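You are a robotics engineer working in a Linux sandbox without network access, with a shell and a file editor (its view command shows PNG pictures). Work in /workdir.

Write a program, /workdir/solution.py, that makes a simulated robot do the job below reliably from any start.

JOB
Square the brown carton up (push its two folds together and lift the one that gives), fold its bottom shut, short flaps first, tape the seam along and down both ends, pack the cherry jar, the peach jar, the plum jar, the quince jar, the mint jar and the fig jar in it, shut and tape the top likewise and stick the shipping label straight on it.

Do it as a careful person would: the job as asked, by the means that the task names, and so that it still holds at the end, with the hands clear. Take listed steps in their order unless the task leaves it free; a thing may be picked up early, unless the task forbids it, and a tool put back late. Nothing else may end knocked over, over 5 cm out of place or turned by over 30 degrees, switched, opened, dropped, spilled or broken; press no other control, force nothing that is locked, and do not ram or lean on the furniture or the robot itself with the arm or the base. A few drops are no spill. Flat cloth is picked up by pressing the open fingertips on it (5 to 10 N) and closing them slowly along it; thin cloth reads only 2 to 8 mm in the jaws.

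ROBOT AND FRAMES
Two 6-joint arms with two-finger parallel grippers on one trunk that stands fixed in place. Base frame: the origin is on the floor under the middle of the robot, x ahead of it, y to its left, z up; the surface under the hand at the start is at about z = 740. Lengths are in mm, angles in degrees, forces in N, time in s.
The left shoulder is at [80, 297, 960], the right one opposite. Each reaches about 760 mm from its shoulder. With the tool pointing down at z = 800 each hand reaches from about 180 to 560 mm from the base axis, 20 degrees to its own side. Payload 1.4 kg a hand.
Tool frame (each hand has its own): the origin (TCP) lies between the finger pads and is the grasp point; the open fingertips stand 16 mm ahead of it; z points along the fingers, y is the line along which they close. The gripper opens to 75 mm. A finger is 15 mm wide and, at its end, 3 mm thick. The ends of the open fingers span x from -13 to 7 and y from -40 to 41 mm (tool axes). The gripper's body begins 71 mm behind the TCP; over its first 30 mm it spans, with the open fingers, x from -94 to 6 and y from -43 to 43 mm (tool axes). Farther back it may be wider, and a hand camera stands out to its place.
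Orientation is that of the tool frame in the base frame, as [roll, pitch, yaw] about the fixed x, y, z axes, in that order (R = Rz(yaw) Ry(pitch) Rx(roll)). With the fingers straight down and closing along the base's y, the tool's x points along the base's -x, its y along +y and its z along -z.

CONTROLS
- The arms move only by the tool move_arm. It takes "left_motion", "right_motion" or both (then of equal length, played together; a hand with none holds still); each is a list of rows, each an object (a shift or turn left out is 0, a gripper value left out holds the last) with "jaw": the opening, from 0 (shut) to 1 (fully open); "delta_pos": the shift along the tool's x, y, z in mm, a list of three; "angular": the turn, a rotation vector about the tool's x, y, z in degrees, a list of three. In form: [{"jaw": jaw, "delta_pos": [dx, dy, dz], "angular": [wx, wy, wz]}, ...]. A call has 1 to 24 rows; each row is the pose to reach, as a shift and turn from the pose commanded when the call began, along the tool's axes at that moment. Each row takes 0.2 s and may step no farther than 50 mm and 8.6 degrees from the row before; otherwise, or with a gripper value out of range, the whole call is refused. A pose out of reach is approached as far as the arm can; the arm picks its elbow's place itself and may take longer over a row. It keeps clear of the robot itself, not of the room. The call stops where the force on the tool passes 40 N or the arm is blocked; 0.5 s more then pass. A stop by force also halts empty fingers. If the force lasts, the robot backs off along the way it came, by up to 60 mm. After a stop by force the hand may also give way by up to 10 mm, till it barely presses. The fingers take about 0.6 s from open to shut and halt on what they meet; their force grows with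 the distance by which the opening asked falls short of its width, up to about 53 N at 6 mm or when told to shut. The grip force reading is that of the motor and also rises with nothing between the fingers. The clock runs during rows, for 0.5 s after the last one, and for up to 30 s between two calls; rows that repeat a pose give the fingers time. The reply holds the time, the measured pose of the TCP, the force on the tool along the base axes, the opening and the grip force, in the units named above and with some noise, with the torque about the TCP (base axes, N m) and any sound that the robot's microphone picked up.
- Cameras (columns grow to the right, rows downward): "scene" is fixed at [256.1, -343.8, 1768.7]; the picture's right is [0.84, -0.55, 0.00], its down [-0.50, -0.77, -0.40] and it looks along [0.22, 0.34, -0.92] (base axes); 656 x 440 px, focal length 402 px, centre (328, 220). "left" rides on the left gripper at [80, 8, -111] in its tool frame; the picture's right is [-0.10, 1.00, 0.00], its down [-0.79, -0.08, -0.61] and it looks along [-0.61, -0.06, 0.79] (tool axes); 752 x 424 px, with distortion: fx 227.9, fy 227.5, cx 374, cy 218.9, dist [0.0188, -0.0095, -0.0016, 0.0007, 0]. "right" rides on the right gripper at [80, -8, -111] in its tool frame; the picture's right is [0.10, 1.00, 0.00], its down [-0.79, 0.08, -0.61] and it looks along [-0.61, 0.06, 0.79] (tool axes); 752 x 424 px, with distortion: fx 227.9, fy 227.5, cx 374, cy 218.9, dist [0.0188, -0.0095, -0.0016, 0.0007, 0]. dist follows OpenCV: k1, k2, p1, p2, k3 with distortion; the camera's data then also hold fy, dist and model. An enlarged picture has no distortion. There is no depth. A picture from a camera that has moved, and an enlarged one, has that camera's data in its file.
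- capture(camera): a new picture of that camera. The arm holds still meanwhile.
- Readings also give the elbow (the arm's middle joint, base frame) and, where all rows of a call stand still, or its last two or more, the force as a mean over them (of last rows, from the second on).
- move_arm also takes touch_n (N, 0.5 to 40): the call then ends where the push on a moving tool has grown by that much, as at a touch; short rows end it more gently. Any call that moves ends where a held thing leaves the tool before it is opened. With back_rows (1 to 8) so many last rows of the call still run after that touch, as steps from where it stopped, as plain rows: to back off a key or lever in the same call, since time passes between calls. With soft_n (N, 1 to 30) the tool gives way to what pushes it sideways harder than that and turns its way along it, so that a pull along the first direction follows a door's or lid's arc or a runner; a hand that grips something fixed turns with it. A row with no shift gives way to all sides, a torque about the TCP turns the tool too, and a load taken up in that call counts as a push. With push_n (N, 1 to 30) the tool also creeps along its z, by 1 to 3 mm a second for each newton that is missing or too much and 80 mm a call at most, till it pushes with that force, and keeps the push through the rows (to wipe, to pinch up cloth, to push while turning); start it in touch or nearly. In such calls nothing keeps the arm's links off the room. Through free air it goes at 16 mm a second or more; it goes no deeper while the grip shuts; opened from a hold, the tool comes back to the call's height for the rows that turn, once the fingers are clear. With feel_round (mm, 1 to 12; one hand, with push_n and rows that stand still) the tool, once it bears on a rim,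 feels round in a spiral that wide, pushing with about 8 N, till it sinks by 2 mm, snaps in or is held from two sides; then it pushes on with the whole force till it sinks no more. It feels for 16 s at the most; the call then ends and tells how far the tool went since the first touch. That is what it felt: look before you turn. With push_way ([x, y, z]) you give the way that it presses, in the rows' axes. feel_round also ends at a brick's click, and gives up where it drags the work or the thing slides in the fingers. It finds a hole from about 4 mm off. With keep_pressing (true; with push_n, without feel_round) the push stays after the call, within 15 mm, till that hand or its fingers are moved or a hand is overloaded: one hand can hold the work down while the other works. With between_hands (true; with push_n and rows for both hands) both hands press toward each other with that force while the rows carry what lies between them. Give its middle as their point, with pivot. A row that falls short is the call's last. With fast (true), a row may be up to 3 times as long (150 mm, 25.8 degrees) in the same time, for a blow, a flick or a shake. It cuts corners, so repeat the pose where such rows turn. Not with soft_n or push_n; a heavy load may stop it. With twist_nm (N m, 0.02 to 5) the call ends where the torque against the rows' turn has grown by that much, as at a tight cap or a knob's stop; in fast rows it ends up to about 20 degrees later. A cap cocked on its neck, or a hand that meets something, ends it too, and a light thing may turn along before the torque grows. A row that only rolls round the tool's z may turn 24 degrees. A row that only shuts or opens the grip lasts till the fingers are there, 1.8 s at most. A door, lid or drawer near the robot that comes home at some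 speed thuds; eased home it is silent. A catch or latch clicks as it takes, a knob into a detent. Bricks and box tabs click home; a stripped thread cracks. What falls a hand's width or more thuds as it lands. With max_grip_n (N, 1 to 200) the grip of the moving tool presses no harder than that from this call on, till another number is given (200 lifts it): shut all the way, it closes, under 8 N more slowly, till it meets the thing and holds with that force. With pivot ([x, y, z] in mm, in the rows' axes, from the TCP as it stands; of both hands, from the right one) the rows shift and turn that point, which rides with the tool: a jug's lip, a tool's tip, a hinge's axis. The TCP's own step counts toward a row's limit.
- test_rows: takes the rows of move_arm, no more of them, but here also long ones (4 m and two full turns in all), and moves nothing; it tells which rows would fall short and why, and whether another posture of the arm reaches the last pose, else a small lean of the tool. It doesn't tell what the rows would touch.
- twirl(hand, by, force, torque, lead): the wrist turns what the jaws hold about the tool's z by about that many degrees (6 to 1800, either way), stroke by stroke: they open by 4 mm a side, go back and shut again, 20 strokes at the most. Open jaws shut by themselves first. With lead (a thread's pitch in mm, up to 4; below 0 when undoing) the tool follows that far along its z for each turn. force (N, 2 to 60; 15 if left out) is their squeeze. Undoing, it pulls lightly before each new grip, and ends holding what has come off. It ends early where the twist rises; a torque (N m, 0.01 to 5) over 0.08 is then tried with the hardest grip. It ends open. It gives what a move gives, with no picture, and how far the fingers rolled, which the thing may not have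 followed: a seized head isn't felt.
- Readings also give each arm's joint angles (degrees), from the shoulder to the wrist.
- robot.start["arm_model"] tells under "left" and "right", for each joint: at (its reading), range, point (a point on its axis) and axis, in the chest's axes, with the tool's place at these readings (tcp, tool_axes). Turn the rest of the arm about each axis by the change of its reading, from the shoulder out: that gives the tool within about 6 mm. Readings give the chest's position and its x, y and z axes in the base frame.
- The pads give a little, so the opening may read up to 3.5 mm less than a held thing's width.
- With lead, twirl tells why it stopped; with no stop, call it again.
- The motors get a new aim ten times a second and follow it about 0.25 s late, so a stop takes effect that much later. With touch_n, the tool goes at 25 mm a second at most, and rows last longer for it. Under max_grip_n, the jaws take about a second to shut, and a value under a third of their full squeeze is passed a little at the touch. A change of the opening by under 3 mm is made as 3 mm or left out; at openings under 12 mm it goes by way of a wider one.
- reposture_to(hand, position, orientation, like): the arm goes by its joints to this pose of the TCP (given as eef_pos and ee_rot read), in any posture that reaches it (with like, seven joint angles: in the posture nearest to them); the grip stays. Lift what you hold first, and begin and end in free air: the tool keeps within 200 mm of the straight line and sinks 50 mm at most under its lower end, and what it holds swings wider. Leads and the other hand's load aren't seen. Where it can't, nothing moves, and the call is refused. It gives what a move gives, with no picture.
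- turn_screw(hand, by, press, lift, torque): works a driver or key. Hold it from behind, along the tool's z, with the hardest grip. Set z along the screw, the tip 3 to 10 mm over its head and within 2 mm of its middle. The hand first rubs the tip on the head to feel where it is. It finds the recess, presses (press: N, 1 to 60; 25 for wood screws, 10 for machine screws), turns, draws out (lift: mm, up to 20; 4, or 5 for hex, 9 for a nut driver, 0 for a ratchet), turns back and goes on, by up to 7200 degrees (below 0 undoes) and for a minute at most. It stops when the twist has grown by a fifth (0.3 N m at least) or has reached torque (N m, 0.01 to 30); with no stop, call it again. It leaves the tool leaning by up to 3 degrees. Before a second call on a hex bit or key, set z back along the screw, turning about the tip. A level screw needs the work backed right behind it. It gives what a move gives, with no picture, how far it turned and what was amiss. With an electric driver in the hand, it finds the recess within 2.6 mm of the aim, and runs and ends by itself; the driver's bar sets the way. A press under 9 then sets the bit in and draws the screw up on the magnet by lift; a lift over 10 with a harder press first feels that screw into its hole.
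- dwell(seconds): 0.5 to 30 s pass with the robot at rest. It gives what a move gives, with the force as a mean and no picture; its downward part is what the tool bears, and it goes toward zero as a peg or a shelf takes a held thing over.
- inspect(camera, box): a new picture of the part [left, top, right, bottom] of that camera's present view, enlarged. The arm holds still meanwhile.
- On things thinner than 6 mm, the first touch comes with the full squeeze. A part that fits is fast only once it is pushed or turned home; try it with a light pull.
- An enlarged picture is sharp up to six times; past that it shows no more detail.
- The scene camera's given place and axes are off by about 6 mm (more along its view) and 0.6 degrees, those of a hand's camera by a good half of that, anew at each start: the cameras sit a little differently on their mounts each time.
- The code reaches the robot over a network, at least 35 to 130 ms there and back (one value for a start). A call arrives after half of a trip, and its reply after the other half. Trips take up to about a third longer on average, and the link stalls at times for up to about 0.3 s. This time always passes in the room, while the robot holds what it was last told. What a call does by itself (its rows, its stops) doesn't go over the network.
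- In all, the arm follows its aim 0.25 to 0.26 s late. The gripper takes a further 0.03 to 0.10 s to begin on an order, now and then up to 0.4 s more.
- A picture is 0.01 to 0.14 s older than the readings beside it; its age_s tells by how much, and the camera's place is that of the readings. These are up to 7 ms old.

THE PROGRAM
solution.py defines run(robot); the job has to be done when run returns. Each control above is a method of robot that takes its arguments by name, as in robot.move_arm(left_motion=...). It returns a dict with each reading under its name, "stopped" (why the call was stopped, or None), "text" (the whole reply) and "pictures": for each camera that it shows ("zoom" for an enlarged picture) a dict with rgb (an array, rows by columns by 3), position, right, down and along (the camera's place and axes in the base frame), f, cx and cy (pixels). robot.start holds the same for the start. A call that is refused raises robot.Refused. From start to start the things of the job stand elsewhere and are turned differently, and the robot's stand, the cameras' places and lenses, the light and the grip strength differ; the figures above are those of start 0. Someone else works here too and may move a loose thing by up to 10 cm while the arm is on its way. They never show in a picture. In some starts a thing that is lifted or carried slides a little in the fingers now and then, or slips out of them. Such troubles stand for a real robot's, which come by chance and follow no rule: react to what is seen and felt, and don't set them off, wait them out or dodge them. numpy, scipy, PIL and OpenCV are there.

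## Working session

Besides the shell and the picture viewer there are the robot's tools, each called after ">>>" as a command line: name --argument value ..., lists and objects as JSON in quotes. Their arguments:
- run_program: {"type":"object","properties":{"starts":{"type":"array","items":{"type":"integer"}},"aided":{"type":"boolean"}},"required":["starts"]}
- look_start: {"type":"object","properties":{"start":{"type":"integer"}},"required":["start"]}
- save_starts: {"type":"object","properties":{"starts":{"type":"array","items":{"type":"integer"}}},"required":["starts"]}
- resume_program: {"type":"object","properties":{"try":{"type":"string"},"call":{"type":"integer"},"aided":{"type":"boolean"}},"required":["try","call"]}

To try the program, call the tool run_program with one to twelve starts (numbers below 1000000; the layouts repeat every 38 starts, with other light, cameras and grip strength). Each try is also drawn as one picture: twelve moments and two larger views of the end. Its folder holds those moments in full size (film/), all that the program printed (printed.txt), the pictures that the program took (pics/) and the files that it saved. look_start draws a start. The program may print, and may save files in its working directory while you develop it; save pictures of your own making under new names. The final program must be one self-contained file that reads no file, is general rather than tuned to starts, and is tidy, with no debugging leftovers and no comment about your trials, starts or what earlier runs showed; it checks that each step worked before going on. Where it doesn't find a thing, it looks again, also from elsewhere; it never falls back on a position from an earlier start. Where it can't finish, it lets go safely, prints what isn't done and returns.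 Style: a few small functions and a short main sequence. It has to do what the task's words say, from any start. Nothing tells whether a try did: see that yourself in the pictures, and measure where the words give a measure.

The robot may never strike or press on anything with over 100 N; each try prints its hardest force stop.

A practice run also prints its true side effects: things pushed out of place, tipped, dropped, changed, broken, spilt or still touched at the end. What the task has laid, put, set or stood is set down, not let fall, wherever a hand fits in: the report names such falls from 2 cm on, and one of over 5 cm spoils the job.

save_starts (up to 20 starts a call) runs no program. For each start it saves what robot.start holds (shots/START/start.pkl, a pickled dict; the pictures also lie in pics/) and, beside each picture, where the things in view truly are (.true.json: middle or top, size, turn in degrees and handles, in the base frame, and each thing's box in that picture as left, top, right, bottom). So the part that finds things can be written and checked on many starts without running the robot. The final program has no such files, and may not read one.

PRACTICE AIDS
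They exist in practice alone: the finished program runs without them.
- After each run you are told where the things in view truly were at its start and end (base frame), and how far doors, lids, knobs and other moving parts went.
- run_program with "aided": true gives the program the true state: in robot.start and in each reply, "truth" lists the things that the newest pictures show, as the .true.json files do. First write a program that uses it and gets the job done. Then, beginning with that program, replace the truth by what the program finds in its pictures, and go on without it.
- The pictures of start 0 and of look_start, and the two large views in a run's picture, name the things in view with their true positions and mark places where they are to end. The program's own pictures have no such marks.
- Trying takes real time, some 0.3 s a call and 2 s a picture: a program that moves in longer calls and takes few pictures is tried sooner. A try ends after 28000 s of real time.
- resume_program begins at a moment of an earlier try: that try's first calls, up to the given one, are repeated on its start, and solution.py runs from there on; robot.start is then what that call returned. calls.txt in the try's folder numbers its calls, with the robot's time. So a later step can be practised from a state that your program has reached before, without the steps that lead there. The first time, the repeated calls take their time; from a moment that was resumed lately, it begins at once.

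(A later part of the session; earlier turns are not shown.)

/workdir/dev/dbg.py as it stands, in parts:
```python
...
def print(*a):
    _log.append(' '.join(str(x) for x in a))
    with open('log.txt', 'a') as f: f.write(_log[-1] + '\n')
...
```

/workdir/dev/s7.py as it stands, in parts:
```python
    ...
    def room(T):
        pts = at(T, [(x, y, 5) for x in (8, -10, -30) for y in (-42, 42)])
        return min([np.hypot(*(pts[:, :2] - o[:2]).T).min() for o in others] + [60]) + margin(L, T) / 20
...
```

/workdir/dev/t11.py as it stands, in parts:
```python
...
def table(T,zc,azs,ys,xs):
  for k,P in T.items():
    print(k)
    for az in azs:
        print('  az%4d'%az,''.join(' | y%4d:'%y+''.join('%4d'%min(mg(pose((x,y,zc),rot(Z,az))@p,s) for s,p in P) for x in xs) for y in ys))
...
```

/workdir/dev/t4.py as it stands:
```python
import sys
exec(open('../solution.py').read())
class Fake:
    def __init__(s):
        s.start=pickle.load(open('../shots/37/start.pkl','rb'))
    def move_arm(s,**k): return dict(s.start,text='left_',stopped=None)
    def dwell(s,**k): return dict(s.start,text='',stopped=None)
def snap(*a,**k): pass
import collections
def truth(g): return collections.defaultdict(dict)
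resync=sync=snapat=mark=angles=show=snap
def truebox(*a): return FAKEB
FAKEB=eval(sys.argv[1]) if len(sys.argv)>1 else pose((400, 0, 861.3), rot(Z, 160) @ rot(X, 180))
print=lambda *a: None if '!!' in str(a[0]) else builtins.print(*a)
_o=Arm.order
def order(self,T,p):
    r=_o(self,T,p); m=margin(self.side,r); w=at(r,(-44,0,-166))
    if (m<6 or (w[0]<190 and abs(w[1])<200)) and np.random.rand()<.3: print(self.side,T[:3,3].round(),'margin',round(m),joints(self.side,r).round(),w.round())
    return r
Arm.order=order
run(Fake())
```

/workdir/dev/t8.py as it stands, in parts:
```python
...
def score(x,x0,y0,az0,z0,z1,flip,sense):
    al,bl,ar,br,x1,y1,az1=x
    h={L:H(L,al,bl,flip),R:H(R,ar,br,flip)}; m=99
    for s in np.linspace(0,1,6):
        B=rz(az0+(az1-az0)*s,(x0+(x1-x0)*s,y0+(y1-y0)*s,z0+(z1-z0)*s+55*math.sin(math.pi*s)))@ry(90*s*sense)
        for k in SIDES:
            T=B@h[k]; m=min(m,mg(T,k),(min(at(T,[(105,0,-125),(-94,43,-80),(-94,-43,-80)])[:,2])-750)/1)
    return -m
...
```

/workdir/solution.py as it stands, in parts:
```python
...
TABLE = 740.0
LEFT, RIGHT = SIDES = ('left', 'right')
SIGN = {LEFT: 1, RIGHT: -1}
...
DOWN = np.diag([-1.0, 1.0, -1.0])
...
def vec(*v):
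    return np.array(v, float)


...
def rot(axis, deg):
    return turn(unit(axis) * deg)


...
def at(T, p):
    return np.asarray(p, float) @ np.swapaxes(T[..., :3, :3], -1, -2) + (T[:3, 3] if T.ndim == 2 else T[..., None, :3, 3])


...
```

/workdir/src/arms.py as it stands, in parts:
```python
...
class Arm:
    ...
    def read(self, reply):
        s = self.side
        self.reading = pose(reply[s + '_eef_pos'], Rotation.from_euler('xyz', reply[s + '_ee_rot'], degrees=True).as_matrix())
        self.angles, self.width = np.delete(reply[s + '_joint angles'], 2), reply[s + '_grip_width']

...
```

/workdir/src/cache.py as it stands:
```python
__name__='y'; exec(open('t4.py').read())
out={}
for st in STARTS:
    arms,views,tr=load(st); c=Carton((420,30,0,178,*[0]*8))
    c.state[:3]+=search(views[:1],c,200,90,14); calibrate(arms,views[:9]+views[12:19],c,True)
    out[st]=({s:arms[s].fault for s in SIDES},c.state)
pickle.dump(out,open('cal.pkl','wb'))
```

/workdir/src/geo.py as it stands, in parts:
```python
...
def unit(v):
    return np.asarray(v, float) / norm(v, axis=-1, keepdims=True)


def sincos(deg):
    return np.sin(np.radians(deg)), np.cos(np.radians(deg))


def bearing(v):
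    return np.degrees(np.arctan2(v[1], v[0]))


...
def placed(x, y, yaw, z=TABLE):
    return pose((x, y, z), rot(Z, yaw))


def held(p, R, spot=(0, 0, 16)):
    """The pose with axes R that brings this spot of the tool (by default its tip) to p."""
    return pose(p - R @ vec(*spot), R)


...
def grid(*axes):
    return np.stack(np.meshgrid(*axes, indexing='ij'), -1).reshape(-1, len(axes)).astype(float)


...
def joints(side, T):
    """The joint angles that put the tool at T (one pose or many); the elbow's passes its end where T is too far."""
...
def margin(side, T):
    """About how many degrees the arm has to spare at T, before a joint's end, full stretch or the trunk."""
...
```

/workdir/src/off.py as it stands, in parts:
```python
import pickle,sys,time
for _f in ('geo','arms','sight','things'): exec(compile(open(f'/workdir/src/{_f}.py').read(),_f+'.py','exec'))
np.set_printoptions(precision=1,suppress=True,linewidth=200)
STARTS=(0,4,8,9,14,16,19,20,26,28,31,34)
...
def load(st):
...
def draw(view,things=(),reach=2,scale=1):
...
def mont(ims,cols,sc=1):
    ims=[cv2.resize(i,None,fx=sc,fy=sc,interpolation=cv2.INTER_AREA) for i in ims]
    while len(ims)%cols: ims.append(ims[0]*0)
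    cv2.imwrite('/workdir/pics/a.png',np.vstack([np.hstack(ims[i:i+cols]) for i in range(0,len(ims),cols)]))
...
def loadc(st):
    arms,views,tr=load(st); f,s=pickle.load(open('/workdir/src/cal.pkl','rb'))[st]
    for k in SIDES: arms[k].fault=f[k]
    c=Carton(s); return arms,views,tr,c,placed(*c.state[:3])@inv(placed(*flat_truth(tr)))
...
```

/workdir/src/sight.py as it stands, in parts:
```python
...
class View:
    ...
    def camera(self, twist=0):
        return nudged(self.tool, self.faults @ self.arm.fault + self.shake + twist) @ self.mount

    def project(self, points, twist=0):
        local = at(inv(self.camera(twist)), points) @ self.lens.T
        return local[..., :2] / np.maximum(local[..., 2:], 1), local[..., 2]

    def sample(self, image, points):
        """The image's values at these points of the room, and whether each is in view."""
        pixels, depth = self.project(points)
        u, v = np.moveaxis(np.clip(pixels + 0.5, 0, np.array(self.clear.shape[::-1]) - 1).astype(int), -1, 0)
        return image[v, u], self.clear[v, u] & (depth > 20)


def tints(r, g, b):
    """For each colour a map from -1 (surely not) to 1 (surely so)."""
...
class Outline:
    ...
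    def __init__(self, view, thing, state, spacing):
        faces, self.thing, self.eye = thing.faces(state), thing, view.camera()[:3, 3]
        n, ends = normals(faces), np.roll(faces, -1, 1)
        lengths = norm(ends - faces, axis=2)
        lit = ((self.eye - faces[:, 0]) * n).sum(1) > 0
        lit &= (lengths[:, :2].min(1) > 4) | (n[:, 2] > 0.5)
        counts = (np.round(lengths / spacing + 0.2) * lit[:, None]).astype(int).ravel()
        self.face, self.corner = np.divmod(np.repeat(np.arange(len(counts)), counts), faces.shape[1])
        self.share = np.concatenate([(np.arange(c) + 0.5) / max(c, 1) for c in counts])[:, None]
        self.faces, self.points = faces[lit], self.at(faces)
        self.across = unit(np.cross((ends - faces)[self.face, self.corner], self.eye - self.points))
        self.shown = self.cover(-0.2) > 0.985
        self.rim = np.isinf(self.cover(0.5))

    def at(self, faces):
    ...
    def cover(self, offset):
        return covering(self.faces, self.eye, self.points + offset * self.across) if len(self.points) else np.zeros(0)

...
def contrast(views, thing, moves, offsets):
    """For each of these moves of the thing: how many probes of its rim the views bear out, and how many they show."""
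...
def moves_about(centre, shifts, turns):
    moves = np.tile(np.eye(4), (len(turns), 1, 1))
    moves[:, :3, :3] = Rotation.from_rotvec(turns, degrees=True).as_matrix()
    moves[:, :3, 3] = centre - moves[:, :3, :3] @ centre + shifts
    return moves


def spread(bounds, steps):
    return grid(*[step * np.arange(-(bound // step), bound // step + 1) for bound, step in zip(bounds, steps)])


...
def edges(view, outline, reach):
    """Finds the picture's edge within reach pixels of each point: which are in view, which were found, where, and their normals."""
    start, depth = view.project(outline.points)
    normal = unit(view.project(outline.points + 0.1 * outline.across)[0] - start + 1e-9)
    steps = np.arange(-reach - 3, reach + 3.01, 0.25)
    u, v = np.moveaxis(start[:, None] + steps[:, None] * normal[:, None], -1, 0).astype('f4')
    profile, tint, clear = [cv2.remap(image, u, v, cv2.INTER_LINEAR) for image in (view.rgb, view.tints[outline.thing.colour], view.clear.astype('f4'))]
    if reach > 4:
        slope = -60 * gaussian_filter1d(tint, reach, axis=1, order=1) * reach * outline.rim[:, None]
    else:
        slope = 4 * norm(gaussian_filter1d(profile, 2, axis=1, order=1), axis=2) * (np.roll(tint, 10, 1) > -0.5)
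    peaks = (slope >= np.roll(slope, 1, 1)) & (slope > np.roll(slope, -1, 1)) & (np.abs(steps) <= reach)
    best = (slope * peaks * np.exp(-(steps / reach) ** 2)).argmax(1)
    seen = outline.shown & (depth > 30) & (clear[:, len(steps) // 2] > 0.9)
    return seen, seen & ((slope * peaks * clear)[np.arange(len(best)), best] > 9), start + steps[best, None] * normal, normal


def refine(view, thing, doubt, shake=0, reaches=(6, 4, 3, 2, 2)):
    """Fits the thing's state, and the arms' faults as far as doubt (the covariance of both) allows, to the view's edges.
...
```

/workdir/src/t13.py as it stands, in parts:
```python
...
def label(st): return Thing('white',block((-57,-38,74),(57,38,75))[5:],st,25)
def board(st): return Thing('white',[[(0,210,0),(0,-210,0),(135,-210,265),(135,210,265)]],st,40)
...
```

```bash
cd /workdir/src; export OMP_NUM_THREADS=1
cat > t14.py <<'E'
exec(open('off.py').read())
np.set_printoptions(precision=2)
def lids(views, spots, mode):
    s,c=sincos(np.arange(0,360,30)); ring=np.column_stack([c,s,0*s])
    P=np.column_stack([spots,np.full(len(spots),TABLE+LID)])[:,None]
    borne=shown=0
    for v in views:
        ray=v.camera()[:3,3]-P[:,0]; w=(ray[:,2]/norm(ray,axis=1)**2*500)**2
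        (a,seen),(b,also)=[v.sample(v.tints['white'],P+r*ring) for r in (14,25)]
        seen=(seen&also).all(1)
        sc=((a-b)/2).mean(1)
        if mode>=1:
            t,ok=v.sample(v.tints['teal'],P+15*ring[::3]-35*Z); sc=sc-((t+1)/2*ok).mean(1)
        if mode>=2:
            t,ok=v.sample(v.tints['white'],P+15*ring[::3]-45*Z); sc=sc-((t+1)/2*ok).mean(1)*.5
        borne,shown=borne+w*seen*sc,shown+w*seen
    return borne/(shown+.7)
for st in STARTS:
    arms,views,tr,c,B=loadc(st); T=np.array([at(B,t['centre'])[:2] for k,t in tr.items() if 'jar' in k])
    spots=grid(np.arange(160,800,5),np.arange(-300,650,5))
    for mode in (0,1):
        t0=time.time(); score=lids(views[:19],spots,mode); out=[]
        for _ in range(8):
            k=score.argmax(); out.append((*spots[k],score[k])); score[norm(spots-spots[k],axis=1)<45]=-1
        P=np.array(out); print(st,mode,P[:,2],norm(P[:6,None,:2]-T,axis=2).min(0).round(),P[6,:2],round(time.time()-t0,1))
E
python3 t14.py
```

```text
0 0 [0.73 0.72 0.69 0.59 0.47 0.47 0.26 0.21] [5. 1. 5. 5. 3. 5.] [190. 200.] 1.4
0 1 [0.73 0.72 0.69 0.59 0.47 0.47 0.26 0.21] [5. 1. 5. 5. 3. 5.] [190. 200.] 1.7
4 0 [0.78 0.64 0.62 0.48 0.47 0.34 0.21 0.18] [1. 4. 5. 1. 5. 4.] [180. 225.] 1.5
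4 1 [0.78 0.64 0.62 0.48 0.47 0.34 0.21 0.17] [1. 4. 5. 1. 5. 4.] [180. 225.] 1.8
8 0 [0.68 0.62 0.61 0.6  0.56 0.55 0.31 0.28] [3. 2. 2. 4. 2. 5.] [190. 205.] 1.4
8 1 [0.68 0.62 0.61 0.6  0.56 0.55 0.26 0.24] [3. 2. 2. 4. 2. 5.] [205. 630.] 1.8
9 0 [0.7  0.62 0.62 0.52 0.4  0.36 0.24 0.24] [2. 1. 8. 6. 3. 9.] [185. 210.] 1.1
9 1 [0.7  0.62 0.59 0.52 0.4  0.36 0.24 0.24] [2. 1. 8. 6. 3. 9.] [185. 210.] 1.4
14 0 [0.64 0.58 0.57 0.55 0.52 0.47 0.22 0.22] [4. 3. 4. 6. 5. 7.] [ 175. -180.] 1.1
14 1 [0.64 0.58 0.55 0.55 0.52 0.47 0.22 0.21] [4. 3. 4. 6. 2. 7.] [ 175. -180.] 1.4
16 0 [0.66 0.63 0.63 0.6  0.43 0.36 0.2  0.18] [3. 5. 5. 1. 6. 3.] [ 175. -195.] 1.2
16 1 [0.66 0.63 0.63 0.6  0.36 0.33 0.2  0.18] [3. 5. 5. 1. 5. 3.] [ 175. -195.] 1.5
19 0 [0.68 0.56 0.52 0.51 0.47 0.26 0.26 0.25] [  6.   3. 137.   5.   2.   3.] [175. 195.] 1.4
19 1 [0.68 0.56 0.52 0.51 0.47 0.22 0.21 0.2 ] [  6.   3. 137.   5.   2.   3.] [175.  15.] 1.8
20 0 [0.7  0.62 0.58 0.55 0.54 0.52 0.31 0.28] [6. 2. 2. 4. 4. 4.] [ 545. -155.] 1.2
20 1 [0.7  0.62 0.55 0.55 0.54 0.52 0.27 0.23] [6. 2. 2. 4. 4. 4.] [590.  75.] 1.7
26 0 [0.59 0.56 0.56 0.54 0.48 0.29 0.23 0.22] [103.   2.   4.   5.   2.   2.] [635. -25.] 1.5
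26 1 [0.59 0.56 0.56 0.48 0.48 0.21 0.19 0.18] [108.   2.   4.   5.   5.   2.] [640. 180.] 1.9
28 0 [0.69 0.59 0.57 0.56 0.44 0.31 0.28 0.26] [  8. 132.   5.   5.   5.   4.] [175. -30.] 1.4
28 1 [0.69 0.59 0.57 0.56 0.44 0.26 0.21 0.19] [  8. 132.   5.   5.   5.   4.] [170. -30.] 2.0
31 0 [0.62 0.62 0.52 0.49 0.48 0.46 0.27 0.23] [ 7. 12.  5.  5.  2.  3.] [705.  20.] 1.6
31 1 [0.62 0.62 0.52 0.49 0.46 0.46 0.27 0.22] [ 7. 12.  5.  5.  2.  3.] [705.  20.] 2.0
34 0 [0.58 0.58 0.55 0.53 0.46 0.4  0.25 0.19] [4. 4. 4. 1. 2. 2.] [735. -35.] 1.6
34 1 [0.58 0.58 0.55 0.53 0.46 0.4  0.25 0.19] [4. 4. 4. 1. 2. 2.] [735. -35.] 2.0
```

```bash
cd /workdir/src; export OMP_NUM_THREADS=1
cat > t15.py <<'E'
s=open('t14.py').read(); exec(s[:s.index('for st in STARTS')])
ims=[]
for st in (19,26,28,4,16):
    arms,views,tr,c,B=loadc(st); T=np.array([at(B,t['centre'])[:2] for k,t in tr.items() if 'jar' in k])
    sc=[lids(views[:19],t+spread((6,6),(3,3)),0).max() for t in T]; t=T[np.argmin(sc)]; print(st,t,min(sc))
    row=[]
    for k,v in enumerate(views):
        p,d=v.project(np.r_[t,801]); 
        if v.sample(v.rgb,np.r_[t,801])[1]:
            im=draw(v,[]); row.append((d,cv2.putText(cv2.resize(cv2.getRectSubPix(im,(50,50),tuple(p.tolist())),(150,150),interpolation=cv2.INTER_CUBIC),'%d %.2f'%(k,lids([v]*9,t+spread((6,6),(3,3)),0).max()),(2,12),0,.45,(0,255,255))))
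    row=[r[1] for r in sorted(row,key=lambda r:r[0])][:8]; ims+=row+[row[0]*0]*(8-len(row))
mont(ims,8)
E
python3 t15.py
```

```text
19 [223.58 361.86] 0.12198047400549344
26 [221.05 380.06] 0.12432114190265274
28 [242.35 353.79] 0.10122485339890769
4 [685.07 269.02] 0.34037451353773235
16 [704.49  36.8 ] 0.3665037154620857
```

View /workdir/pics/a.png

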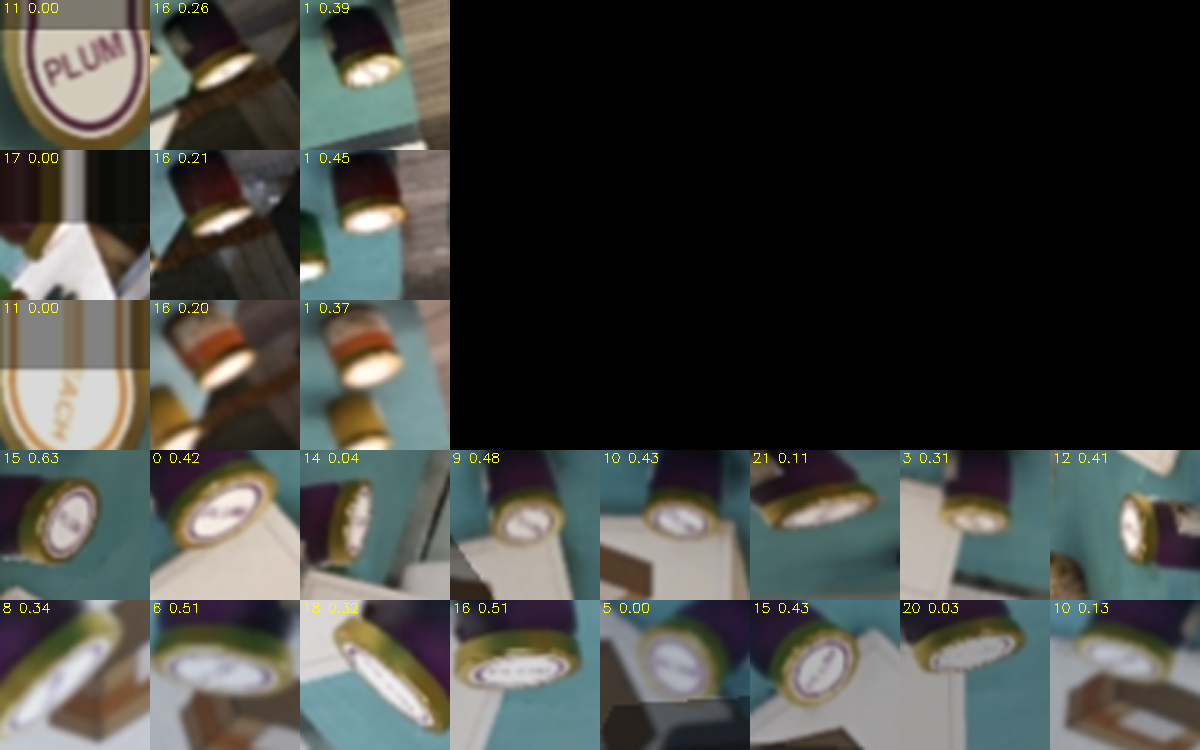

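```bash
cd /workdir/src; export OMP_NUM_THREADS=1
cat > things.py <<'E'


# ---------------------------------------------------------------- the things

CARD, FLAP, LID = 3.5, 75.3, 61.0
BOX_SIDES = np.array([(0, 1, 3, 2), (4, 6, 7, 5), (0, 4, 5, 1), (2, 3, 7, 6), (0, 2, 6, 4), (1, 5, 7, 3)])
UNIT_BOX = grid((0, 1), (0, 1), (0, 1))


def disc(x, y, z, radius):
    s, c = sincos(np.arange(0, 360, 30))
    return np.column_stack([x + 1.035 * radius * c, y + 1.035 * radius * s, z + 0 * s])


def corners(low, high):
    return vec(*low) + UNIT_BOX * (vec(*high) - low)


def solid(low, high, radius=0, T=np.eye(4)):
    """A cuboid, or one widened sideways by a radius: its pose, half size and that radius."""
    return T @ pose((vec(*low) + high) / 2), (vec(*high) - low) / 2, radius


def distance(points, T, half, radius):
    d = np.abs(at(inv(T), points)) - half
    side = norm(np.maximum(d[..., :2], 0), axis=-1) + np.minimum(d[..., :2].max(-1), 0) - radius
    return np.hypot(np.maximum(side, 0), np.maximum(d[..., 2], 0)) + np.minimum(np.maximum(side, d[..., 2]), 0)


class Thing:
    """Something rigid on the table, known by its faces of one colour. Its state is x, y and yaw."""
    name = colour = shape = parts = None
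    swing, fewest = 40, 25

    def __init__(self, state=(0, 0, 0)):
        self.state = vec(*state)

    def faces(self, state):
        return at(placed(*state), np.array([np.pad(face, ((0, 12 - len(face)), (0, 0)), 'edge') for face in self.shape], float))

    def pose(self):
        return placed(*self.state)

    def solids(self):
        return [(self.pose() @ T, half, radius) for T, half, radius in self.parts]


class Jar(Thing):
    name, colour, swing, fewest = 'jar', 'white', 0, 8
    shape, parts = [disc(0, 0, LID, 19.7)], [solid((0, 0, 0), (0, 0, LID), 25)]


class Hub(Thing):
    colour, swing, shape = 'red', 0, [disc(0, 0, 54, 37.4)]


class Gun(Thing):
    """The tape gun on its side: origin under the hub of the roll, x from the handle toward the roller."""
    name, colour, shape = 'tape gun', 'red', [*Hub.shape, *corners((-188, -37.3, 14.5), (-59.5, -16.7, 43))[BOX_SIDES]]
    parts = [solid((0, 0, 0), (0, 0, 58), 52), solid((-188, -38, 0), (-50, -16, 43)), solid((50, -60, 0), (105, -35, 56), 15)]


class Label(Thing):
    """The label on its feeder: x runs from its free end along it."""
    name, colour, shape = 'label', 'white', corners((-57, -38, 74), (57, 38, 75))[BOX_SIDES[5:]]
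    parts = [solid((-34, -60, 0), (86, 60, 75)), solid((-57, -38, 70), (-30, 38, 76))]


class Board(Thing):
    """The leaning sheet of instructions behind the work."""
    name, colour, shape = 'instruction sheet', 'white', [np.array([(0, 210, 0), (0, -210, 0), (135, -210, 265), (135, 210, 265)])]
    parts = [solid((0, -210, 0), (120, 210, 297), 0, pose((0, 0, 0), rot(Y, 27)))]


class Carton:
    """The carton. Its own axes: x along the seam, z along the tube. Walls and flaps count -y, +x, +y, -x.

    Its state is x, y, yaw, the walls' corner angle, and how far the four flaps at +z and the four at -z are bent in.
    """
    name, colour, swing, fewest = 'carton', 'card', 40, 40
    LYING = np.column_stack([Y, Z, X])

    def __init__(self, state=(0, 0, 0, 178, *[0] * 8), lying=True):
        self.state, self.lying = vec(*state), lying

    def slabs(self, state):
        """The corners of the twelve panels in the carton's own axes."""
        s, c = sincos(state[3])
        slant, slabs = 75 * vec(c, s, 0), []
        folds = [-110 * X - slant, 110 * X - slant, 110 * X + slant, -110 * X + slant]
        for k, (a, b) in enumerate(zip(folds, folds[1:] + folds[:1])):
            along = unit(b - a)
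            hinge, inset, out = (42, 2.8 * along, np.cross(along, Z)) if k % 2 else (46, 2 * along, np.cross(along, Z))
            slabs.append((a - hinge * Z, b - a, 2 * hinge * Z, CARD * out))
            for end, bend, first, last in ((1, state[4 + k], a + inset, b - inset), (-1, state[8 + k], b - inset, a + inset)):
                s, c = sincos(bend)
                slabs.append((first + end * hinge * Z, last - first, FLAP * (end * c * Z - s * out), CARD * (c * out + end * s * Z)))
        slabs = np.array(slabs)
        return slabs[:, :1] + UNIT_BOX @ slabs[:, 1:]

    def pose(self, state=None):
        """Where the carton's own axes lie as it rests on the table."""
        state = self.state if state is None else state
        R = rot(Z, state[2]) @ (self.LYING if self.lying else np.eye(3))
        height = CARD + 75 * sincos(state[3])[0] if self.lying else 46 + (FLAP if state[8] < 45 else 1.2)
        return pose((state[0], state[1], TABLE + height), R)

    def faces(self, state):
        slabs = self.slabs(state)[slice(3, 9) if self.state[3] > 172 else slice(12)]
        return at(self.pose(state), slabs[:, BOX_SIDES].reshape(-1, 4, 3))

    def bounds(self):
        points = self.slabs(self.state).reshape(-1, 3)
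        return points.min(0), points.max(0)

    def solids(self):
        return [solid(*self.bounds(), 0, self.pose())]
E
cat > room.py <<'E'


# ---------------------------------------------------------------- the room

def likeliest(views, thing, shifts, offsets):
    """The state among these shifts that lays the thing's rim best on the views, and how well it does."""
    borne, shown = contrast(views, thing, moves_about(vec(*thing.state[:2], 0), shifts * (1, 1, 0), shifts * Z), offsets)
    score = borne / (shown + shown.max() / 8 + 1)
    return thing.state + shifts[score.argmax()], score.max()


def pinpoint(views, thing, spread):
    """Fits the thing, known to within this spread, to the views that show it well. Returns the best support."""
    n, best = len(thing.state), 0.0
    doubt = np.diag(np.r_[spread, np.zeros(48)] ** 2)
    for view in views:
        x, after, support = refine(view, thing, doubt)
        if support > 0.5:
            thing.state, doubt = thing.state + x[:n], after
        best = max(best, support)
    return best


def lid_scores(views, spots):
    """How much a white lid with a darker rim seems to lie over each spot."""
    ring, tops = disc(0, 0, 0, 1), np.column_stack([spots, np.full(len(spots), TABLE + LID)])
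    borne = shown = 0
    for view in views:
        ray = view.camera()[:3, 3] - tops
        (inner, seen), (outer, also) = [view.sample(view.tints['white'], tops[:, None] + r * ring) for r in (13, 24)]
        weight = (500 * ray[:, 2] / norm(ray, axis=1) ** 2) ** 2 * (seen & also).all(1)
        borne, shown = borne + weight * (inner - outer).mean(1) / 2, shown + weight
    return borne / (shown + 0.7)


class Room:
    """The table and what is known to stand on it."""
    SPOTS = grid(np.arange(150, 850, 5), np.arange(-700, 700, 5))

    def __init__(self):
        self.carton, self.jars, self.gun, self.label, self.board, self.rim = Carton(), [], None, None, None, None

    def things(self):
        return [thing for thing in (self.carton, self.gun, self.label, self.board, *self.jars) if thing]

    def clearance(self, points, but=()):
        """How far each set of points keeps from all things but these."""
        return np.min([distance(points, *part).min(-1) for thing in self.things() if thing not in but for part in thing.solids()], 0)

    def inland(self, points):
        """How far each point lies inside the table's edge."""
        along = unit(np.roll(self.rim, -1, 0) - self.rim)
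        d = points[..., None, :2] - self.rim
        return (along[:, 0] * d[..., 1] - along[:, 1] * d[..., 0]).min(-1)

    def find_table(self, views):
        samples = [view.sample(view.tints['teal'], np.column_stack([self.SPOTS, np.full(len(self.SPOTS), TABLE)])) for view in views]
        teal, seen = sum((tint > 0) & seen for tint, seen in samples), sum(seen for _, seen in samples)
        top = cv2.morphologyEx(((teal > 0.75 * seen) & (teal > 0)).reshape(140, -1).astype(np.uint8), cv2.MORPH_OPEN, np.ones((5, 5)))
        self.rim = cv2.approxPolyDP(cv2.convexHull(self.SPOTS[top.ravel() > 0].astype('f4')), 5, True)[:, 0].astype(float)

    def find_fixtures(self, views):
        """Looks for those of the gun, the label and the sheet that are not yet found."""
        def found(thing, bounds, steps, offsets):
            thing.state, score = likeliest(views, thing, spread(bounds, steps), offsets)
            return thing if score > 0.28 and pinpoint(views, thing, (10, 10, 5)) > 0.7 else None

        self.board = self.board or found(Board((680, 0, 0)), (220, 300, 40), (14, 20, 5), (12, 25))
        self.label = self.label or found(Label((550, 0, 0)), (290, 640, 60), (13, 13, 15), (7, 14))
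        self.gun = self.gun or found(Gun(likeliest(views, Hub((450, 0, 0)), spread((320, 650, 0), (8, 8, 1)), (6, 10))[0]), (8, 8, 180), (4, 4, 2), (5, 9))

    def find_jars(self, views, count):
        """Takes the likeliest lids over free places for jars until count are known."""
        spots = self.SPOTS[self.inland(self.SPOTS) > 10]
        spots = spots[self.clearance(np.column_stack([spots, np.full(len(spots), TABLE + 5)])[:, None]) > 15]
        scores = lid_scores(views, spots)
        while len(self.jars) < count and scores.max() > 0.25:
            self.jars.append(Jar((*spots[scores.argmax()], 0)))
            pinpoint(views, self.jars[-1], (5, 5, 0))
            scores[norm(spots - self.jars[-1].state[:2], axis=1) < 45] = 0
E
sed -i "s/('geo','arms','sight','things')/('geo','arms','sight','things','room')/" off.py
cat > t16.py <<'E'
exec(open('off.py').read())
out={}
for st in STARTS:
    arms,views,tr,c,B=loadc(st); T=np.array([at(B,t['centre'])[:2] for k,t in tr.items() if 'jar' in k]); t0=time.time()
    r=Room(); r.carton=c; V=[views[k] for k in (0,1,9,10,11,19,20,21)]
    r.find_table(views); r.find_fixtures(V); r.find_jars(views,6)
    P=np.array([j.state[:2] for j in r.jars]); e=norm(P[:,None]-T,axis=2).min(0)
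    print(st,len(P),e.round(),'edge',[round(float(400-r.inland(vec(400,y,0)))) for y in (-300,0,300)],len(r.rim),'c',c.state[:3].round(),'b',r.board.state.round(),'g',r.gun.state.round(),'l',r.label.state.round(),round(time.time()-t0))
    r.jars=[Jar((*p,0)) for p in T]; out[st]=r
pickle.dump(out,open('rooms.pkl','wb'))
print(r.rim.tolist())
E
python3 t16.py
```

```text
0 6 [1. 2. 3. 1. 3. 2.] edge [248, 247, 246] 8 c [470.  -1. -10.] b [701. -47.   4.] g [ 550. -298.    3.] l [ 535. -453.   -1.] 16
4 6 [1. 1. 7. 1. 4. 4.] edge [293, 292, 291] 9 c [474. -16.  35.] b [764.  80.   1.] g [ 579. -294.    8.] l [ 576. -481.    4.] 15
8 6 [2. 2. 5. 3. 2. 3.] edge [193, 195, 198] 6 c [340. -38. -24.] b [659.  -3.  -2.] g [ 447. -291.   17.] l [ 555. -501.   -4.] 13
9 6 [ 2.  2.  7.  5.  1. 10.] edge [294, 293, 291] 5 c [512.  43.   3.] b [742.  14.  -1.] g [ 578. -235.    7.] l [ 549. -400.   -7.] 11
14 6 [1. 6. 7. 3. 4. 4.] edge [242, 240, 237] 10 c [340. -20.  11.] b [714.  -8.   1.] g [ 511. -263.    9.] l [ 537. -440.  -13.] 11
16 6 [1. 1. 7. 2. 5. 1.] edge [330, 330, 330] 5 c [441. -58.  -6.] b [ 767. -106.   -1.] g [ 586. -335.    6.] l [ 734. -494.  -19.] 12Traceback (most recent call last):
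  File "/workdir/src/t16.py", line 8, in <module>
    print(st,len(P),e.round(),'edge',[round(float(400-r.inland(vec(400,y,0)))) for y in (-300,0,300)],len(r.rim),'c',c.state[:3].round(),'b',r.board.state.round(),'g',r.gun.state.round(),'l',r.label.state.round(),round(time.time()-t0))
                                                                                                                                                                                               ^^^^^^^^^^^^^
AttributeError: 'NoneType' object has no attribute 'state'
```

```bash
cd /workdir/src; export OMP_NUM_THREADS=1
cat > t17.py <<'E'
exec(open('off.py').read())
np.set_printoptions(precision=2)
for st in (19,8):
    arms,views,tr,c,B=loadc(st); V=[views[k] for k in (0,1,9,10,11,19,20,21)]
    l=Label((550,0,0)); print(likeliest(V,l,spread((290,640,60),(13,13,15)),(7,14)),tr['shipping label']['centre'])
    l=Label((*at(B,tr['shipping label']['centre'])[:2],tr['shipping label']['yaw']+90))
    for v in V: print(contrast([v],l,np.eye(4)[None],(7,14)),end=' ')
    print()
    if st==19: mont([draw(V[k],[l]) for k in (6,7)],2)
E
python3 t17.py
```

```text
(array([ 342., -533.,  -15.]), np.float64(0.3301117416500121)) [357.0, -545.0, 815.0]
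(array([38.46]), array([43.])) (array([0.]), array([0.])) (array([0.]), array([0.])) (array([0.]), array([0.])) (array([0.]), array([0.])) (array([0.]), array([0.])) (array([30.37]), array([32.])) (array([41.53]), array([48.])) 
(array([ 550., -507.,    0.]), np.float64(0.38837504137785944)) [557.0, -515.0, 815.0]
(array([14.19]), array([26.])) (array([0.]), array([0.])) (array([4.21]), array([25.])) (array([0.]), array([0.])) (array([0.]), array([0.])) (array([43.38]), array([46.])) (array([43.99]), array([48.])) (array([19.3]), array([20.])) 
```

View /workdir/pics/a.png

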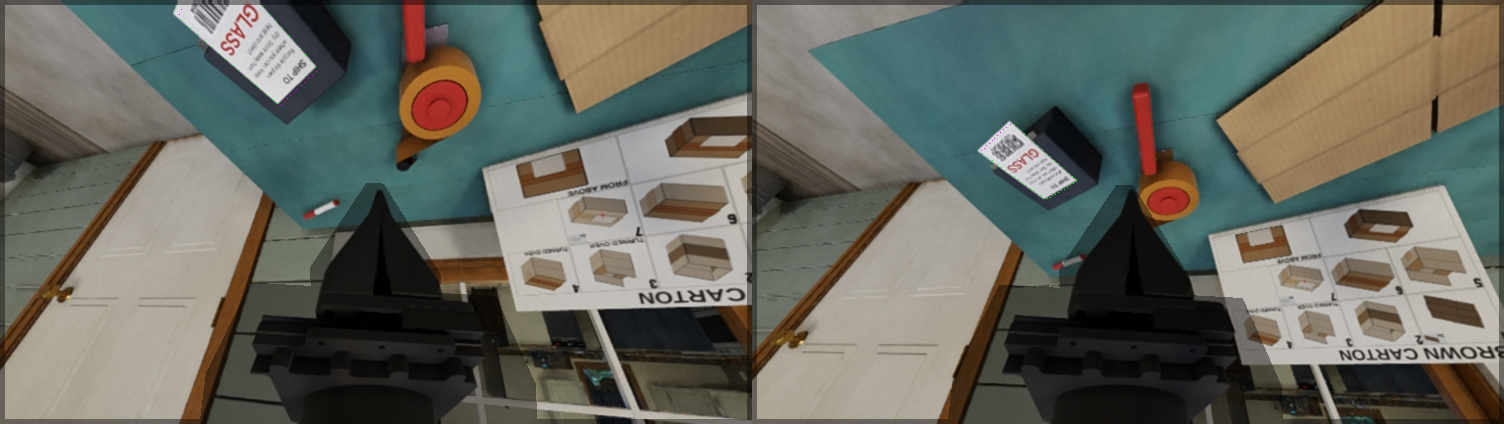

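```bash
cd /workdir/src; export OMP_NUM_THREADS=1
python3 - <<'E'
s=open('sight.py').read()
s=s.replace('''        self.across = unit(np.cross((ends - faces)[self.face, self.corner], self.eye - self.points))
        self.shown = self.cover(-0.2) > 0.985
        self.rim = np.isinf(self.cover(0.5))
''','''        self.across = unit(np.cross((ends - faces)[self.face, self.corner], n[self.face]))
        self.shown = self.cover(-0.3) > 0.985
        self.rim = np.isinf(self.cover(0.8))
        self.along = unit((ends - faces)[self.face, self.corner])
''')
s=s.replace('''    normal = unit(view.project(outline.points + 0.1 * outline.across)[0] - start + 1e-9)
''','''    normal = unit(view.project(outline.points + 0.1 * outline.along)[0] - start + 1e-9) @ [[0, 1], [-1, 0]]
''')
open('sight.py','w').write(s)
E
python3 t17.py; python3 cache.py | cut -c1-150; python3 t16.py
```

```text
(array([ 342., -546.,   30.]), np.float64(0.5664075938138095)) [357.0, -545.0, 815.0]
(array([33.2]), array([48.])) (array([0.]), array([0.])) (array([0.]), array([0.])) (array([0.]), array([0.])) (array([0.]), array([0.])) (array([0.]), array([0.])) (array([29.97]), array([32.])) (array([44.48]), array([48.])) 
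(array([ 550., -507.,    0.]), np.float64(0.4925741065632213)) [557.0, -515.0, 815.0]
(array([11.51]), array([30.])) (array([0.]), array([0.])) (array([-2.13]), array([30.])) (array([0.]), array([0.])) (array([0.]), array([0.])) (array([45.88]), array([47.])) (array([42.36]), array([48.])) (array([19.54]), array([21.])) 
0.99/4[0.99, 0.62] 0.92/2 0.95/6 1.00/5 0.88/12 0.99/7 0.94/3 0.83/3 0.90/3 0.99/2 0.98/3 0.99/2 1.00/1 1.00/3 0.88/1 0.98/4
0.96/2[0.96, 0.48] 1.00/2 0.99/5 0.99/1 0.96/12 0.97/2 0.97/1 0.88/6 0.94/1 0.91/2 0.91/6 0.87/5 1.00/3 0.76/4 0.86/8 0.85/6
1.00/0[1.0, 0.69] 0.97/2 0.90/5 0.89/7 0.87/5 0.97/1 0.94/2 0.96/3 0.98/6 0.90/4 0.97/5 0.92/1 0.98/1 1.00/3 0.99/3 0.91/4
1.00/2[1.0, 0.64] 0.99/11 0.87/7 1.00/4 0.94/3 0.99/2 1.00/5 0.93/3 0.99/2 0.99/4 1.00/6 0.99/1 1.00/1 0.90/1 0.98/2 0.96/2
0.99/1[0.99, 0.6] 0.95/1 0.98/4 1.00/5 0.93/7 1.00/2 0.93/0 0.94/5 0.87/7 0.95/2 1.00/0 0.98/3 0.99/2 0.99/4 0.95/4 0.96/5
0.96/1[0.96, 0.59] 0.92/3 0.94/2 0.84/14 0.85/7 0.97/3 0.78/1 0.80/2 0.84/2 1.00/3 0.98/4 0.97/1 0.98/3 0.99/5 0.96/2 0.99/4
0.99/1[0.99, 0.51] 1.00/4 0.94/5 0.99/1 0.90/2 0.99/2 0.97/2 0.87/7 0.93/3 1.00/1 0.99/7 0.97/1 0.99/2 0.98/3 0.93/2 0.99/1
1.00/3[1.0, 0.59] 0.95/2 0.96/4 1.00/1 0.94/8 0.99/2 1.00/1 0.98/3 0.84/6 0.86/5 0.89/5 0.98/2 0.99/3 0.97/1 0.81/1 0.86/4
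0.91/4[0.91, 0.68] 0.99/9 0.94/17 0.91/5 0.82/4 0.98/2 0.91/11 0.78/22 0.94/7 0.99/4 0.95/5 0.97/2 0.99/2 0.99/1 0.97/2 0.99/6
0.99/2[0.99, 0.58] 0.87/3 0.81/9 0.81/6 0.76/5 0.93/6 0.99/6 0.90/5 0.90/5 0.89/10 0.78/7 0.93/2 0.99/7 0.99/1 0.89/7 0.86/5
0.64/22[0.59, 0.64] 1.00/6[0.75, 1.0] 0.89/15 0.97/5 0.89/10 0.99/5 0.94/14 0.82/2 0.94/4 0.99/6 1.00/4 0.82/16 1.00/1 0.99/3 0.68/19 0.97/7
1.00/3[1.0, 0.71] 0.93/4 0.87/6 0.85/5 0.86/2 1.00/6 0.93/3 0.82/7 0.84/1 1.00/4 0.95/7 0.99/1 0.98/2 1.00/4 0.89/1 0.98/3
0 6 [2. 2. 3. 1. 3. 2.] edge [248, 247, 246] 8 c [470.  -1. -10.] b [701. -47.   4.] g [ 550. -298.    3.] l [ 535. -453.    0.] 13
4 6 [1. 1. 7. 1. 4. 3.] edge [293, 290, 290] 8 c [474. -15.  35.] b [764.  81.   1.] g [ 579. -294.    8.] l [ 576. -480.    5.] 10
8 6 [2. 3. 2. 2. 1. 3.] edge [192, 194, 198] 7 c [340. -39. -24.] b [658.  -3.  -2.] g [ 447. -292.   17.] l [ 555. -501.   -3.] 11
9 6 [ 2.  2.  8.  5.  1. 10.] edge [290, 290, 290] 6 c [512.  43.   3.] b [742.  14.  -1.] g [ 579. -235.    7.] l [ 549. -399.   -7.] 12
14 6 [1. 6. 7. 3. 4. 4.] edge [242, 240, 237] 9 c [340. -20.  11.] b [714.  -8.   1.] g [ 512. -263.    9.] l [ 537. -440.  -12.] 13
16 6 [2. 1. 7. 2. 5. 1.] edge [323, 322, 321] 6 c [441. -59.  -5.] b [ 767. -106.   -1.] g [ 586. -335.    6.] l [ 734. -492.  -15.] 12
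19 6 [  1.   2. 138.   5.   2.   2.] edge [193, 191, 194] 9 c [360. -53.  34.] b [618. -55.  15.] g [ 476. -351.   -2.] l [ 347. -543.   24.] 11
20 6 [5. 5. 4. 3. 4. 2.] edge [150, 150, 150] 6 c [326.  13.  -2.] b [570. -37.  -0.] g [ 368. -239.    3.] l [ 375. -475.  -20.] 12
26 5 [107.   1.   4.   1.   3.   3.] edge [206, 202, 199] 7 c [486. 130.  85.] b [679. 121.  -2.] g [ 506. -243.    4.] l [ 397. -398.  -12.] 13
28 6 [  8. 131.   3.   7.   4.   5.] edge [180, 186, 211] 11 c [393.  35. -29.] b [644. 108.   3.] g [ 393. -258.   11.] l [ 588. -399.   -4.] 11
31 6 [5. 2. 4. 3. 2. 2.] edge [249, 253, 256] 8 c [529. -36. 369.] b [704. -93.   8.] g [ 508. -304.   -3.] l [ 534. -477.  -18.] 12
34 6 [7. 2. 5. 0. 1. 1.] edge [290, 290, 290] 5 c [476. -47. -17.] b [ 727. -145.    3.] g [ 516. -331.   25.] l [ 699. -471.    6.] 13
[[845.0, 595.0], [290.0, 595.0], [290.0, -700.0], [740.0, -700.0], [845.0, 190.0]]
```

```bash
cd /workdir/src; export OMP_NUM_THREADS=1
cat > plan.py <<'E'


# ---------------------------------------------------------------- choosing places

def hand_points(width):
    """Points on the skin of a hand with its jaws this wide open, in tool axes."""
    finger = np.vstack([np.linspace(FINGER[k], FINGER[k + 4], 3) for k in (1, 3, 5, 7)]) + (0, width / 2, 0)
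    return np.vstack([finger, finger * (1, -1, 1), grid((-94, -60, -27, 7), (-44, 0, 44), (-62, -90)), grid((-75, -13), (-32, 32), (-125, -160, -195)), CAMERA])


def forearm(side, T):
    """Points along the middle of the forearm, from the elbow to the wrist."""
    q = joints(side, T)[..., None]
    (s, c), upper, fore = sincos(-SIGN[side] * q[..., 0, :]), sincos(q[..., 1, :]), sincos(q[..., 1, :] + q[..., 2, :] - 13.8)
    out, up = [264 * a + b * np.linspace(0, 252, 7) for a, b in zip(upper, fore)]
    return np.stack([60 + c * (20 + out), 300 * SIGN[side] + s * (20 + out), 960 + up], -1)


def places(xs, ys, yaws, z=TABLE):
    spots = grid(xs, ys, yaws)
    return moves_about(np.zeros(3), spots * (1, 1, 0) + z * Z, spots * Z)
E
sed -i "s/'things','room')/'things','room','plan')/" off.py
cat > t18.py <<'E'
exec(open('off.py').read())
R=pickle.load(open('rooms.pkl','rb'))
ROLLER=vec(104.5,-60,29)
def gun_at(u,z,e,gam=12,v=0):
    s,c=sincos(e); h=vec(-c,0,s)
    return held(vec(u,v,z),np.column_stack([-h,np.cross(Y,h),-Y]),ROLLER)
GUNPTS=np.vstack([disc(0,0,z,52) for z in (0,58)]+[corners((90,-75,0),(120,-20,56)),corners((-188,-38,14),(-188,-16,43))])
def astride(ang,u,tilt=20): return held(vec(u,0,49.5),rot(Y,-tilt)@DOWN,(-3,0,16))
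def side_hold(u): return held(vec(u,55,49.5),rot(X,-35)@rot(Y,-15)@DOWN)
def long_at(k,ang,off=0,r=57,u=-10,fore=12):
    si,co=sincos(ang); p=vec(u,k*(75-r*si+(3.5+off)*co),46+r*co+(3.5+off)*si)
    return held(p,rot(X,-k*np.interp(ang,(0,90),(28,32)))@rot(Y,-fore)@DOWN)
def study(r,Ws,needs,body,but,feet):
    m=np.array([margin(s,Ws@T) for s,T in needs]).T
    ok=np.argsort(-m.min(1))[:4000]; Ws,m=Ws[ok],m[ok]
    pts=np.vstack([at(T,hand_points(20)) for s,T in needs]+[body])
    cl=r.clearance(at(Ws,pts),but); sup=r.inland(at(Ws,feet)).min(1)
    sc=np.minimum(np.minimum(m.min(1),cl/2),sup/2+5); k=sc.argmax()
    return '%5.1f at %s %4.0f m %s cl %.0f sup %.0f n>5 %d'%(sc[k],Ws[k,:2,3].round(),bearing(Ws[k,:3,0]),m[k].round().astype(int),cl[k],sup[k],(sc>5).sum())
feet=corners((-113,-78,0),(113,78,0))
if __name__=='__main__':
  for st in (20,19,28,8,0,16):
    r=R[st]; r.jars=[]
    for z,nm in ((861.3,'bot'),(787.2,'top')):
      for gam in (12,25):
        GRIP2=pose((-75.5,-27,21),rot(Y,-gam)@DOWN@rot(Z,180))
        G=[gun_at(*a) for a in ((145,-8,85),(127,72,83),(-105,64.5,75),(-128,64,48),(-136,30,42),(-128.5,-12,42))]
        needs=[(RIGHT,g@GRIP2) for g in G]+[(LEFT,astride(90,-50)),(LEFT,side_hold(-50))]
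        body=np.vstack([at(g,GUNPTS) for g in G]+[corners((-113,-78,-47),(113,78,50))])
        print(st,nm,gam,study(r,places(np.arange(280,620,15),np.arange(-240,200,20),np.arange(-110,20,7.5),z),needs,body,[r.carton,r.gun],feet))
E
python3 t18.py
```

```text
20 bot 12  14.8 at [430. -60.]  -42 m [47 48 41 26 19 21 30 15] cl 31 sup 144 n>5 398
20 bot 25  12.3 at [430.   0.]  -42 m [44 35 39 33 20 12 40 13] cl 31 sup 144 n>5 1161
20 top 12  -1.0 at [430. 180.]  -42 m [45 40 33 17 13 -1 45 12] cl -2 sup 144 n>5 0
20 top 25   6.3 at [400. -20.]  -58 m [47 59 26 11  7  6 48 12] cl 44 sup 124 n>5 38
19 bot 12  23.7 at [445. -40.]  -28 m [36 35 50 29 24 24 30 32] cl 52 sup 117 n>5 532
19 bot 25  19.2 at [460. -20.]  -35 m [32 23 48 33 20 21 31 19] cl 44 sup 131 n>5 818
19 top 12  -1.0 at [ 445. -140.]  -28 m [24 26 29 13  5 -1 14 28] cl 41 sup 117 n>5 0
19 top 25   6.3 at [460. -80.]  -35 m [42 38 48 25 19  6 29 22] cl 27 sup 131 n>5 175
28 bot 12  23.7 at [445.  20.]  -28 m [38 32 50 29 24 24 39 31] cl 71 sup 123 n>5 594
28 bot 25  19.2 at [460. -20.]  -35 m [32 23 48 33 20 21 31 19] cl 69 sup 137 n>5 894
28 top 12  -0.3 at [520. -80.]  -20 m [17 17 45 22 13  2  9 22] cl -1 sup 178 n>5 0
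28 top 25   6.3 at [460.  20.]  -42 m [45 40 46 25 20  6 44 19] cl 45 sup 137 n>5 352
8 bot 12  23.7 at [445.  20.]  -28 m [38 32 50 29 24 24 39 31] cl 74 sup 115 n>5 594
8 bot 25  19.2 at [460. -20.]  -35 m [32 23 48 33 20 21 31 19] cl 69 sup 129 n>5 778
8 top 12  -1.0 at [ 445. -140.]  -28 m [24 26 29 13  5 -1 14 28] cl 37 sup 116 n>5 0
8 top 25   6.3 at [460.  20.]  -42 m [45 40 46 25 20  6 44 19] cl 47 sup 130 n>5 349
0 bot 12  23.7 at [445.  20.]  -28 m [38 32 50 29 24 24 39 31] cl 115 sup 61 n>5 557
0 bot 25  19.2 at [460. -20.]  -35 m [32 23 48 33 20 21 31 19] cl 113 sup 75 n>5 366
0 top 12   2.7 at [535. -60.]  -28 m [23 22 50 30 13  6 12  3] cl 5 sup 151 n>5 0
0 top 25   6.3 at [460.  20.]  -42 m [45 40 46 25 20  6 44 19] cl 91 sup 77 n>5 411
16 bot 12  20.8 at [490.   0.]  -28 m [28 22 56 44 38 24 28 21] cl 133 sup 32 n>5 114
16 bot 25  12.8 at [475.  20.]  -35 m [26 16 41 33 24 26 34 13] cl 156 sup 16 n>5 36
16 top 12   6.8 at [535. -60.]  -20 m [10 10 49 27 13  7 10 19] cl 50 sup 80 n>5 13
16 top 25   6.3 at [490.  40.]  -35 m [30 25 48 35 20  6 41 20] cl 111 sup 31 n>5 168
```

```bash
cd /workdir/src; export OMP_NUM_THREADS=1
cat > t19.py <<'E'
__name__='x'; exec(open('t18.py').read())
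sys.path.insert(0,'../dev'); import lay
J=np.array([(n,*t['centre'][:2]) for n in range(38) for k,t in lay.things(n).items() if 'jar' in k and 'centre' in t])
rad=np.hypot(J[:,1]-60,J[:,2]-300); o=np.argsort(-rad)
for k in list(o[:8])+list(o[-3:]):
    p=J[k,1:]; az=bearing(p-(60,300))
    print(J[k],rad[k].round(),[round(float(min(margin(LEFT,pose((*p,790+h),rot(Z,az)@rot(Y,-l)@DOWN)) for h in (0,40)))) for l in (0,15,30,40,50,55,60,65)])
print(np.percentile(rad,[10,30,50,70,90]), ((J[:,2]<340)|(rad>440)).mean())
GA=lambda l:pose((-127.5+l,-27,23),rot(Y,-l)@DOWN); GB=pose((-75.5,-27,25),rot(Y,-25)@DOWN@rot(Z,180))
Ws=places(np.arange(180,620,15),np.arange(-660,-100,15),np.arange(-180,180,10))
for st in STARTS:
    r=R[st]; g=r.gun
    m=np.min([margin(RIGHT,Ws@pose((0,0,h))@G) for G in (GA(15),GB) for h in (0,80)],0); W=Ws[m>6]
    pts=np.vstack([GUNPTS]+[at(G,hand_points(50)) for G in (GA(15),GB)])
    cl=r.clearance(at(W,pts),[r.gun,r.carton]+r.jars); sup=r.inland(at(W,disc(0,0,0,40))).min(1); W=W[(cl>12)&(sup>10)]
    y=at(W,GUNPTS)[...,1].max(1); k=y.argmin()
    print(st,len(W),W[k,:2,3],round(bearing(W[k,:3,0])),'ymax',y[k].round(),'| now ymax',at(g.pose(),GUNPTS)[:,1].max().round(),'m',min(margin(RIGHT,g.pose()@pose((0,0,h))@GA(15)) for h in (0,80)).round())
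E
python3 t19.py
```

```text
[  32.  669. -120.] 740.0 [-130, -90, -53, -38, -25, -20, -15, -11]
[ 16. 716.  39.] 706.0 [-108, -70, -41, -27, -15, -10, 9, 16]
[  1. 733. 120.] 697.0 [-102, -65, -37, -24, -12, 5, 14, 20]
[ 34. 663. -29.] 687.0 [-96, -59, -34, -21, -3, 11, 19, 24]
[ 34. 714. 154.] 670.0 [-86, -51, -28, -15, 11, 19, 25, 29]
[ 24. 715. 386.] 661.0 [-80, -47, -25, -13, 16, 23, 28, 32]
[  5. 715. 356.] 657.0 [-79, -46, -24, -12, 17, 24, 29, 33]
[ 14. 633.  -5.] 649.0 [-74, -43, -22, -4, 21, 27, 31, 35]
[ 26. 219. 383.] 179.0 [-8, -15, -20, -22, -22, -22, -89, -109]
[ 19. 228. 360.] 178.0 [-7, -15, -20, -22, -22, -21, -89, -108]
[ 18. 218. 285.] 159.0 [-12, -21, -26, -28, -28, -61, -87, -100]
[274.6 364.9 438.8 516.4 618.1] 0.7850877192982456
0 3195 [ 390. -645.] 20 ymax -592.0 | now ymax -244.0 m 51.0
4 3308 [ 390. -645.] 20 ymax -592.0 | now ymax -241.0 m 44.0
8 4354 [ 390. -645.] 20 ymax -592.0 | now ymax -239.0 m 24.0
9 2392 [ 450. -630.] 20 ymax -577.0 | now ymax -181.0 m 45.0
14 3197 [ 390. -645.] 20 ymax -592.0 | now ymax -210.0 m 42.0
16 4239 [ 390. -645.] 20 ymax -592.0 | now ymax -281.0 m 42.0
19 2741 [ 435. -645.] 20 ymax -592.0 | now ymax -298.0 m 28.0
20 1912 [ 390. -645.] 20 ymax -592.0 | now ymax -185.0 m -8.0
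26 1479 [ 390. -630.] 20 ymax -577.0 | now ymax -190.0 m 39.0
28 4362 [ 390. -615.] 20 ymax -562.0 | now ymax -205.0 m 3.0
31 3381 [ 390. -645.] 20 ymax -592.0 | now ymax -251.0 m 38.0
34 4867 [ 390. -645.] 20 ymax -592.0 | now ymax -278.0 m 49.0
```

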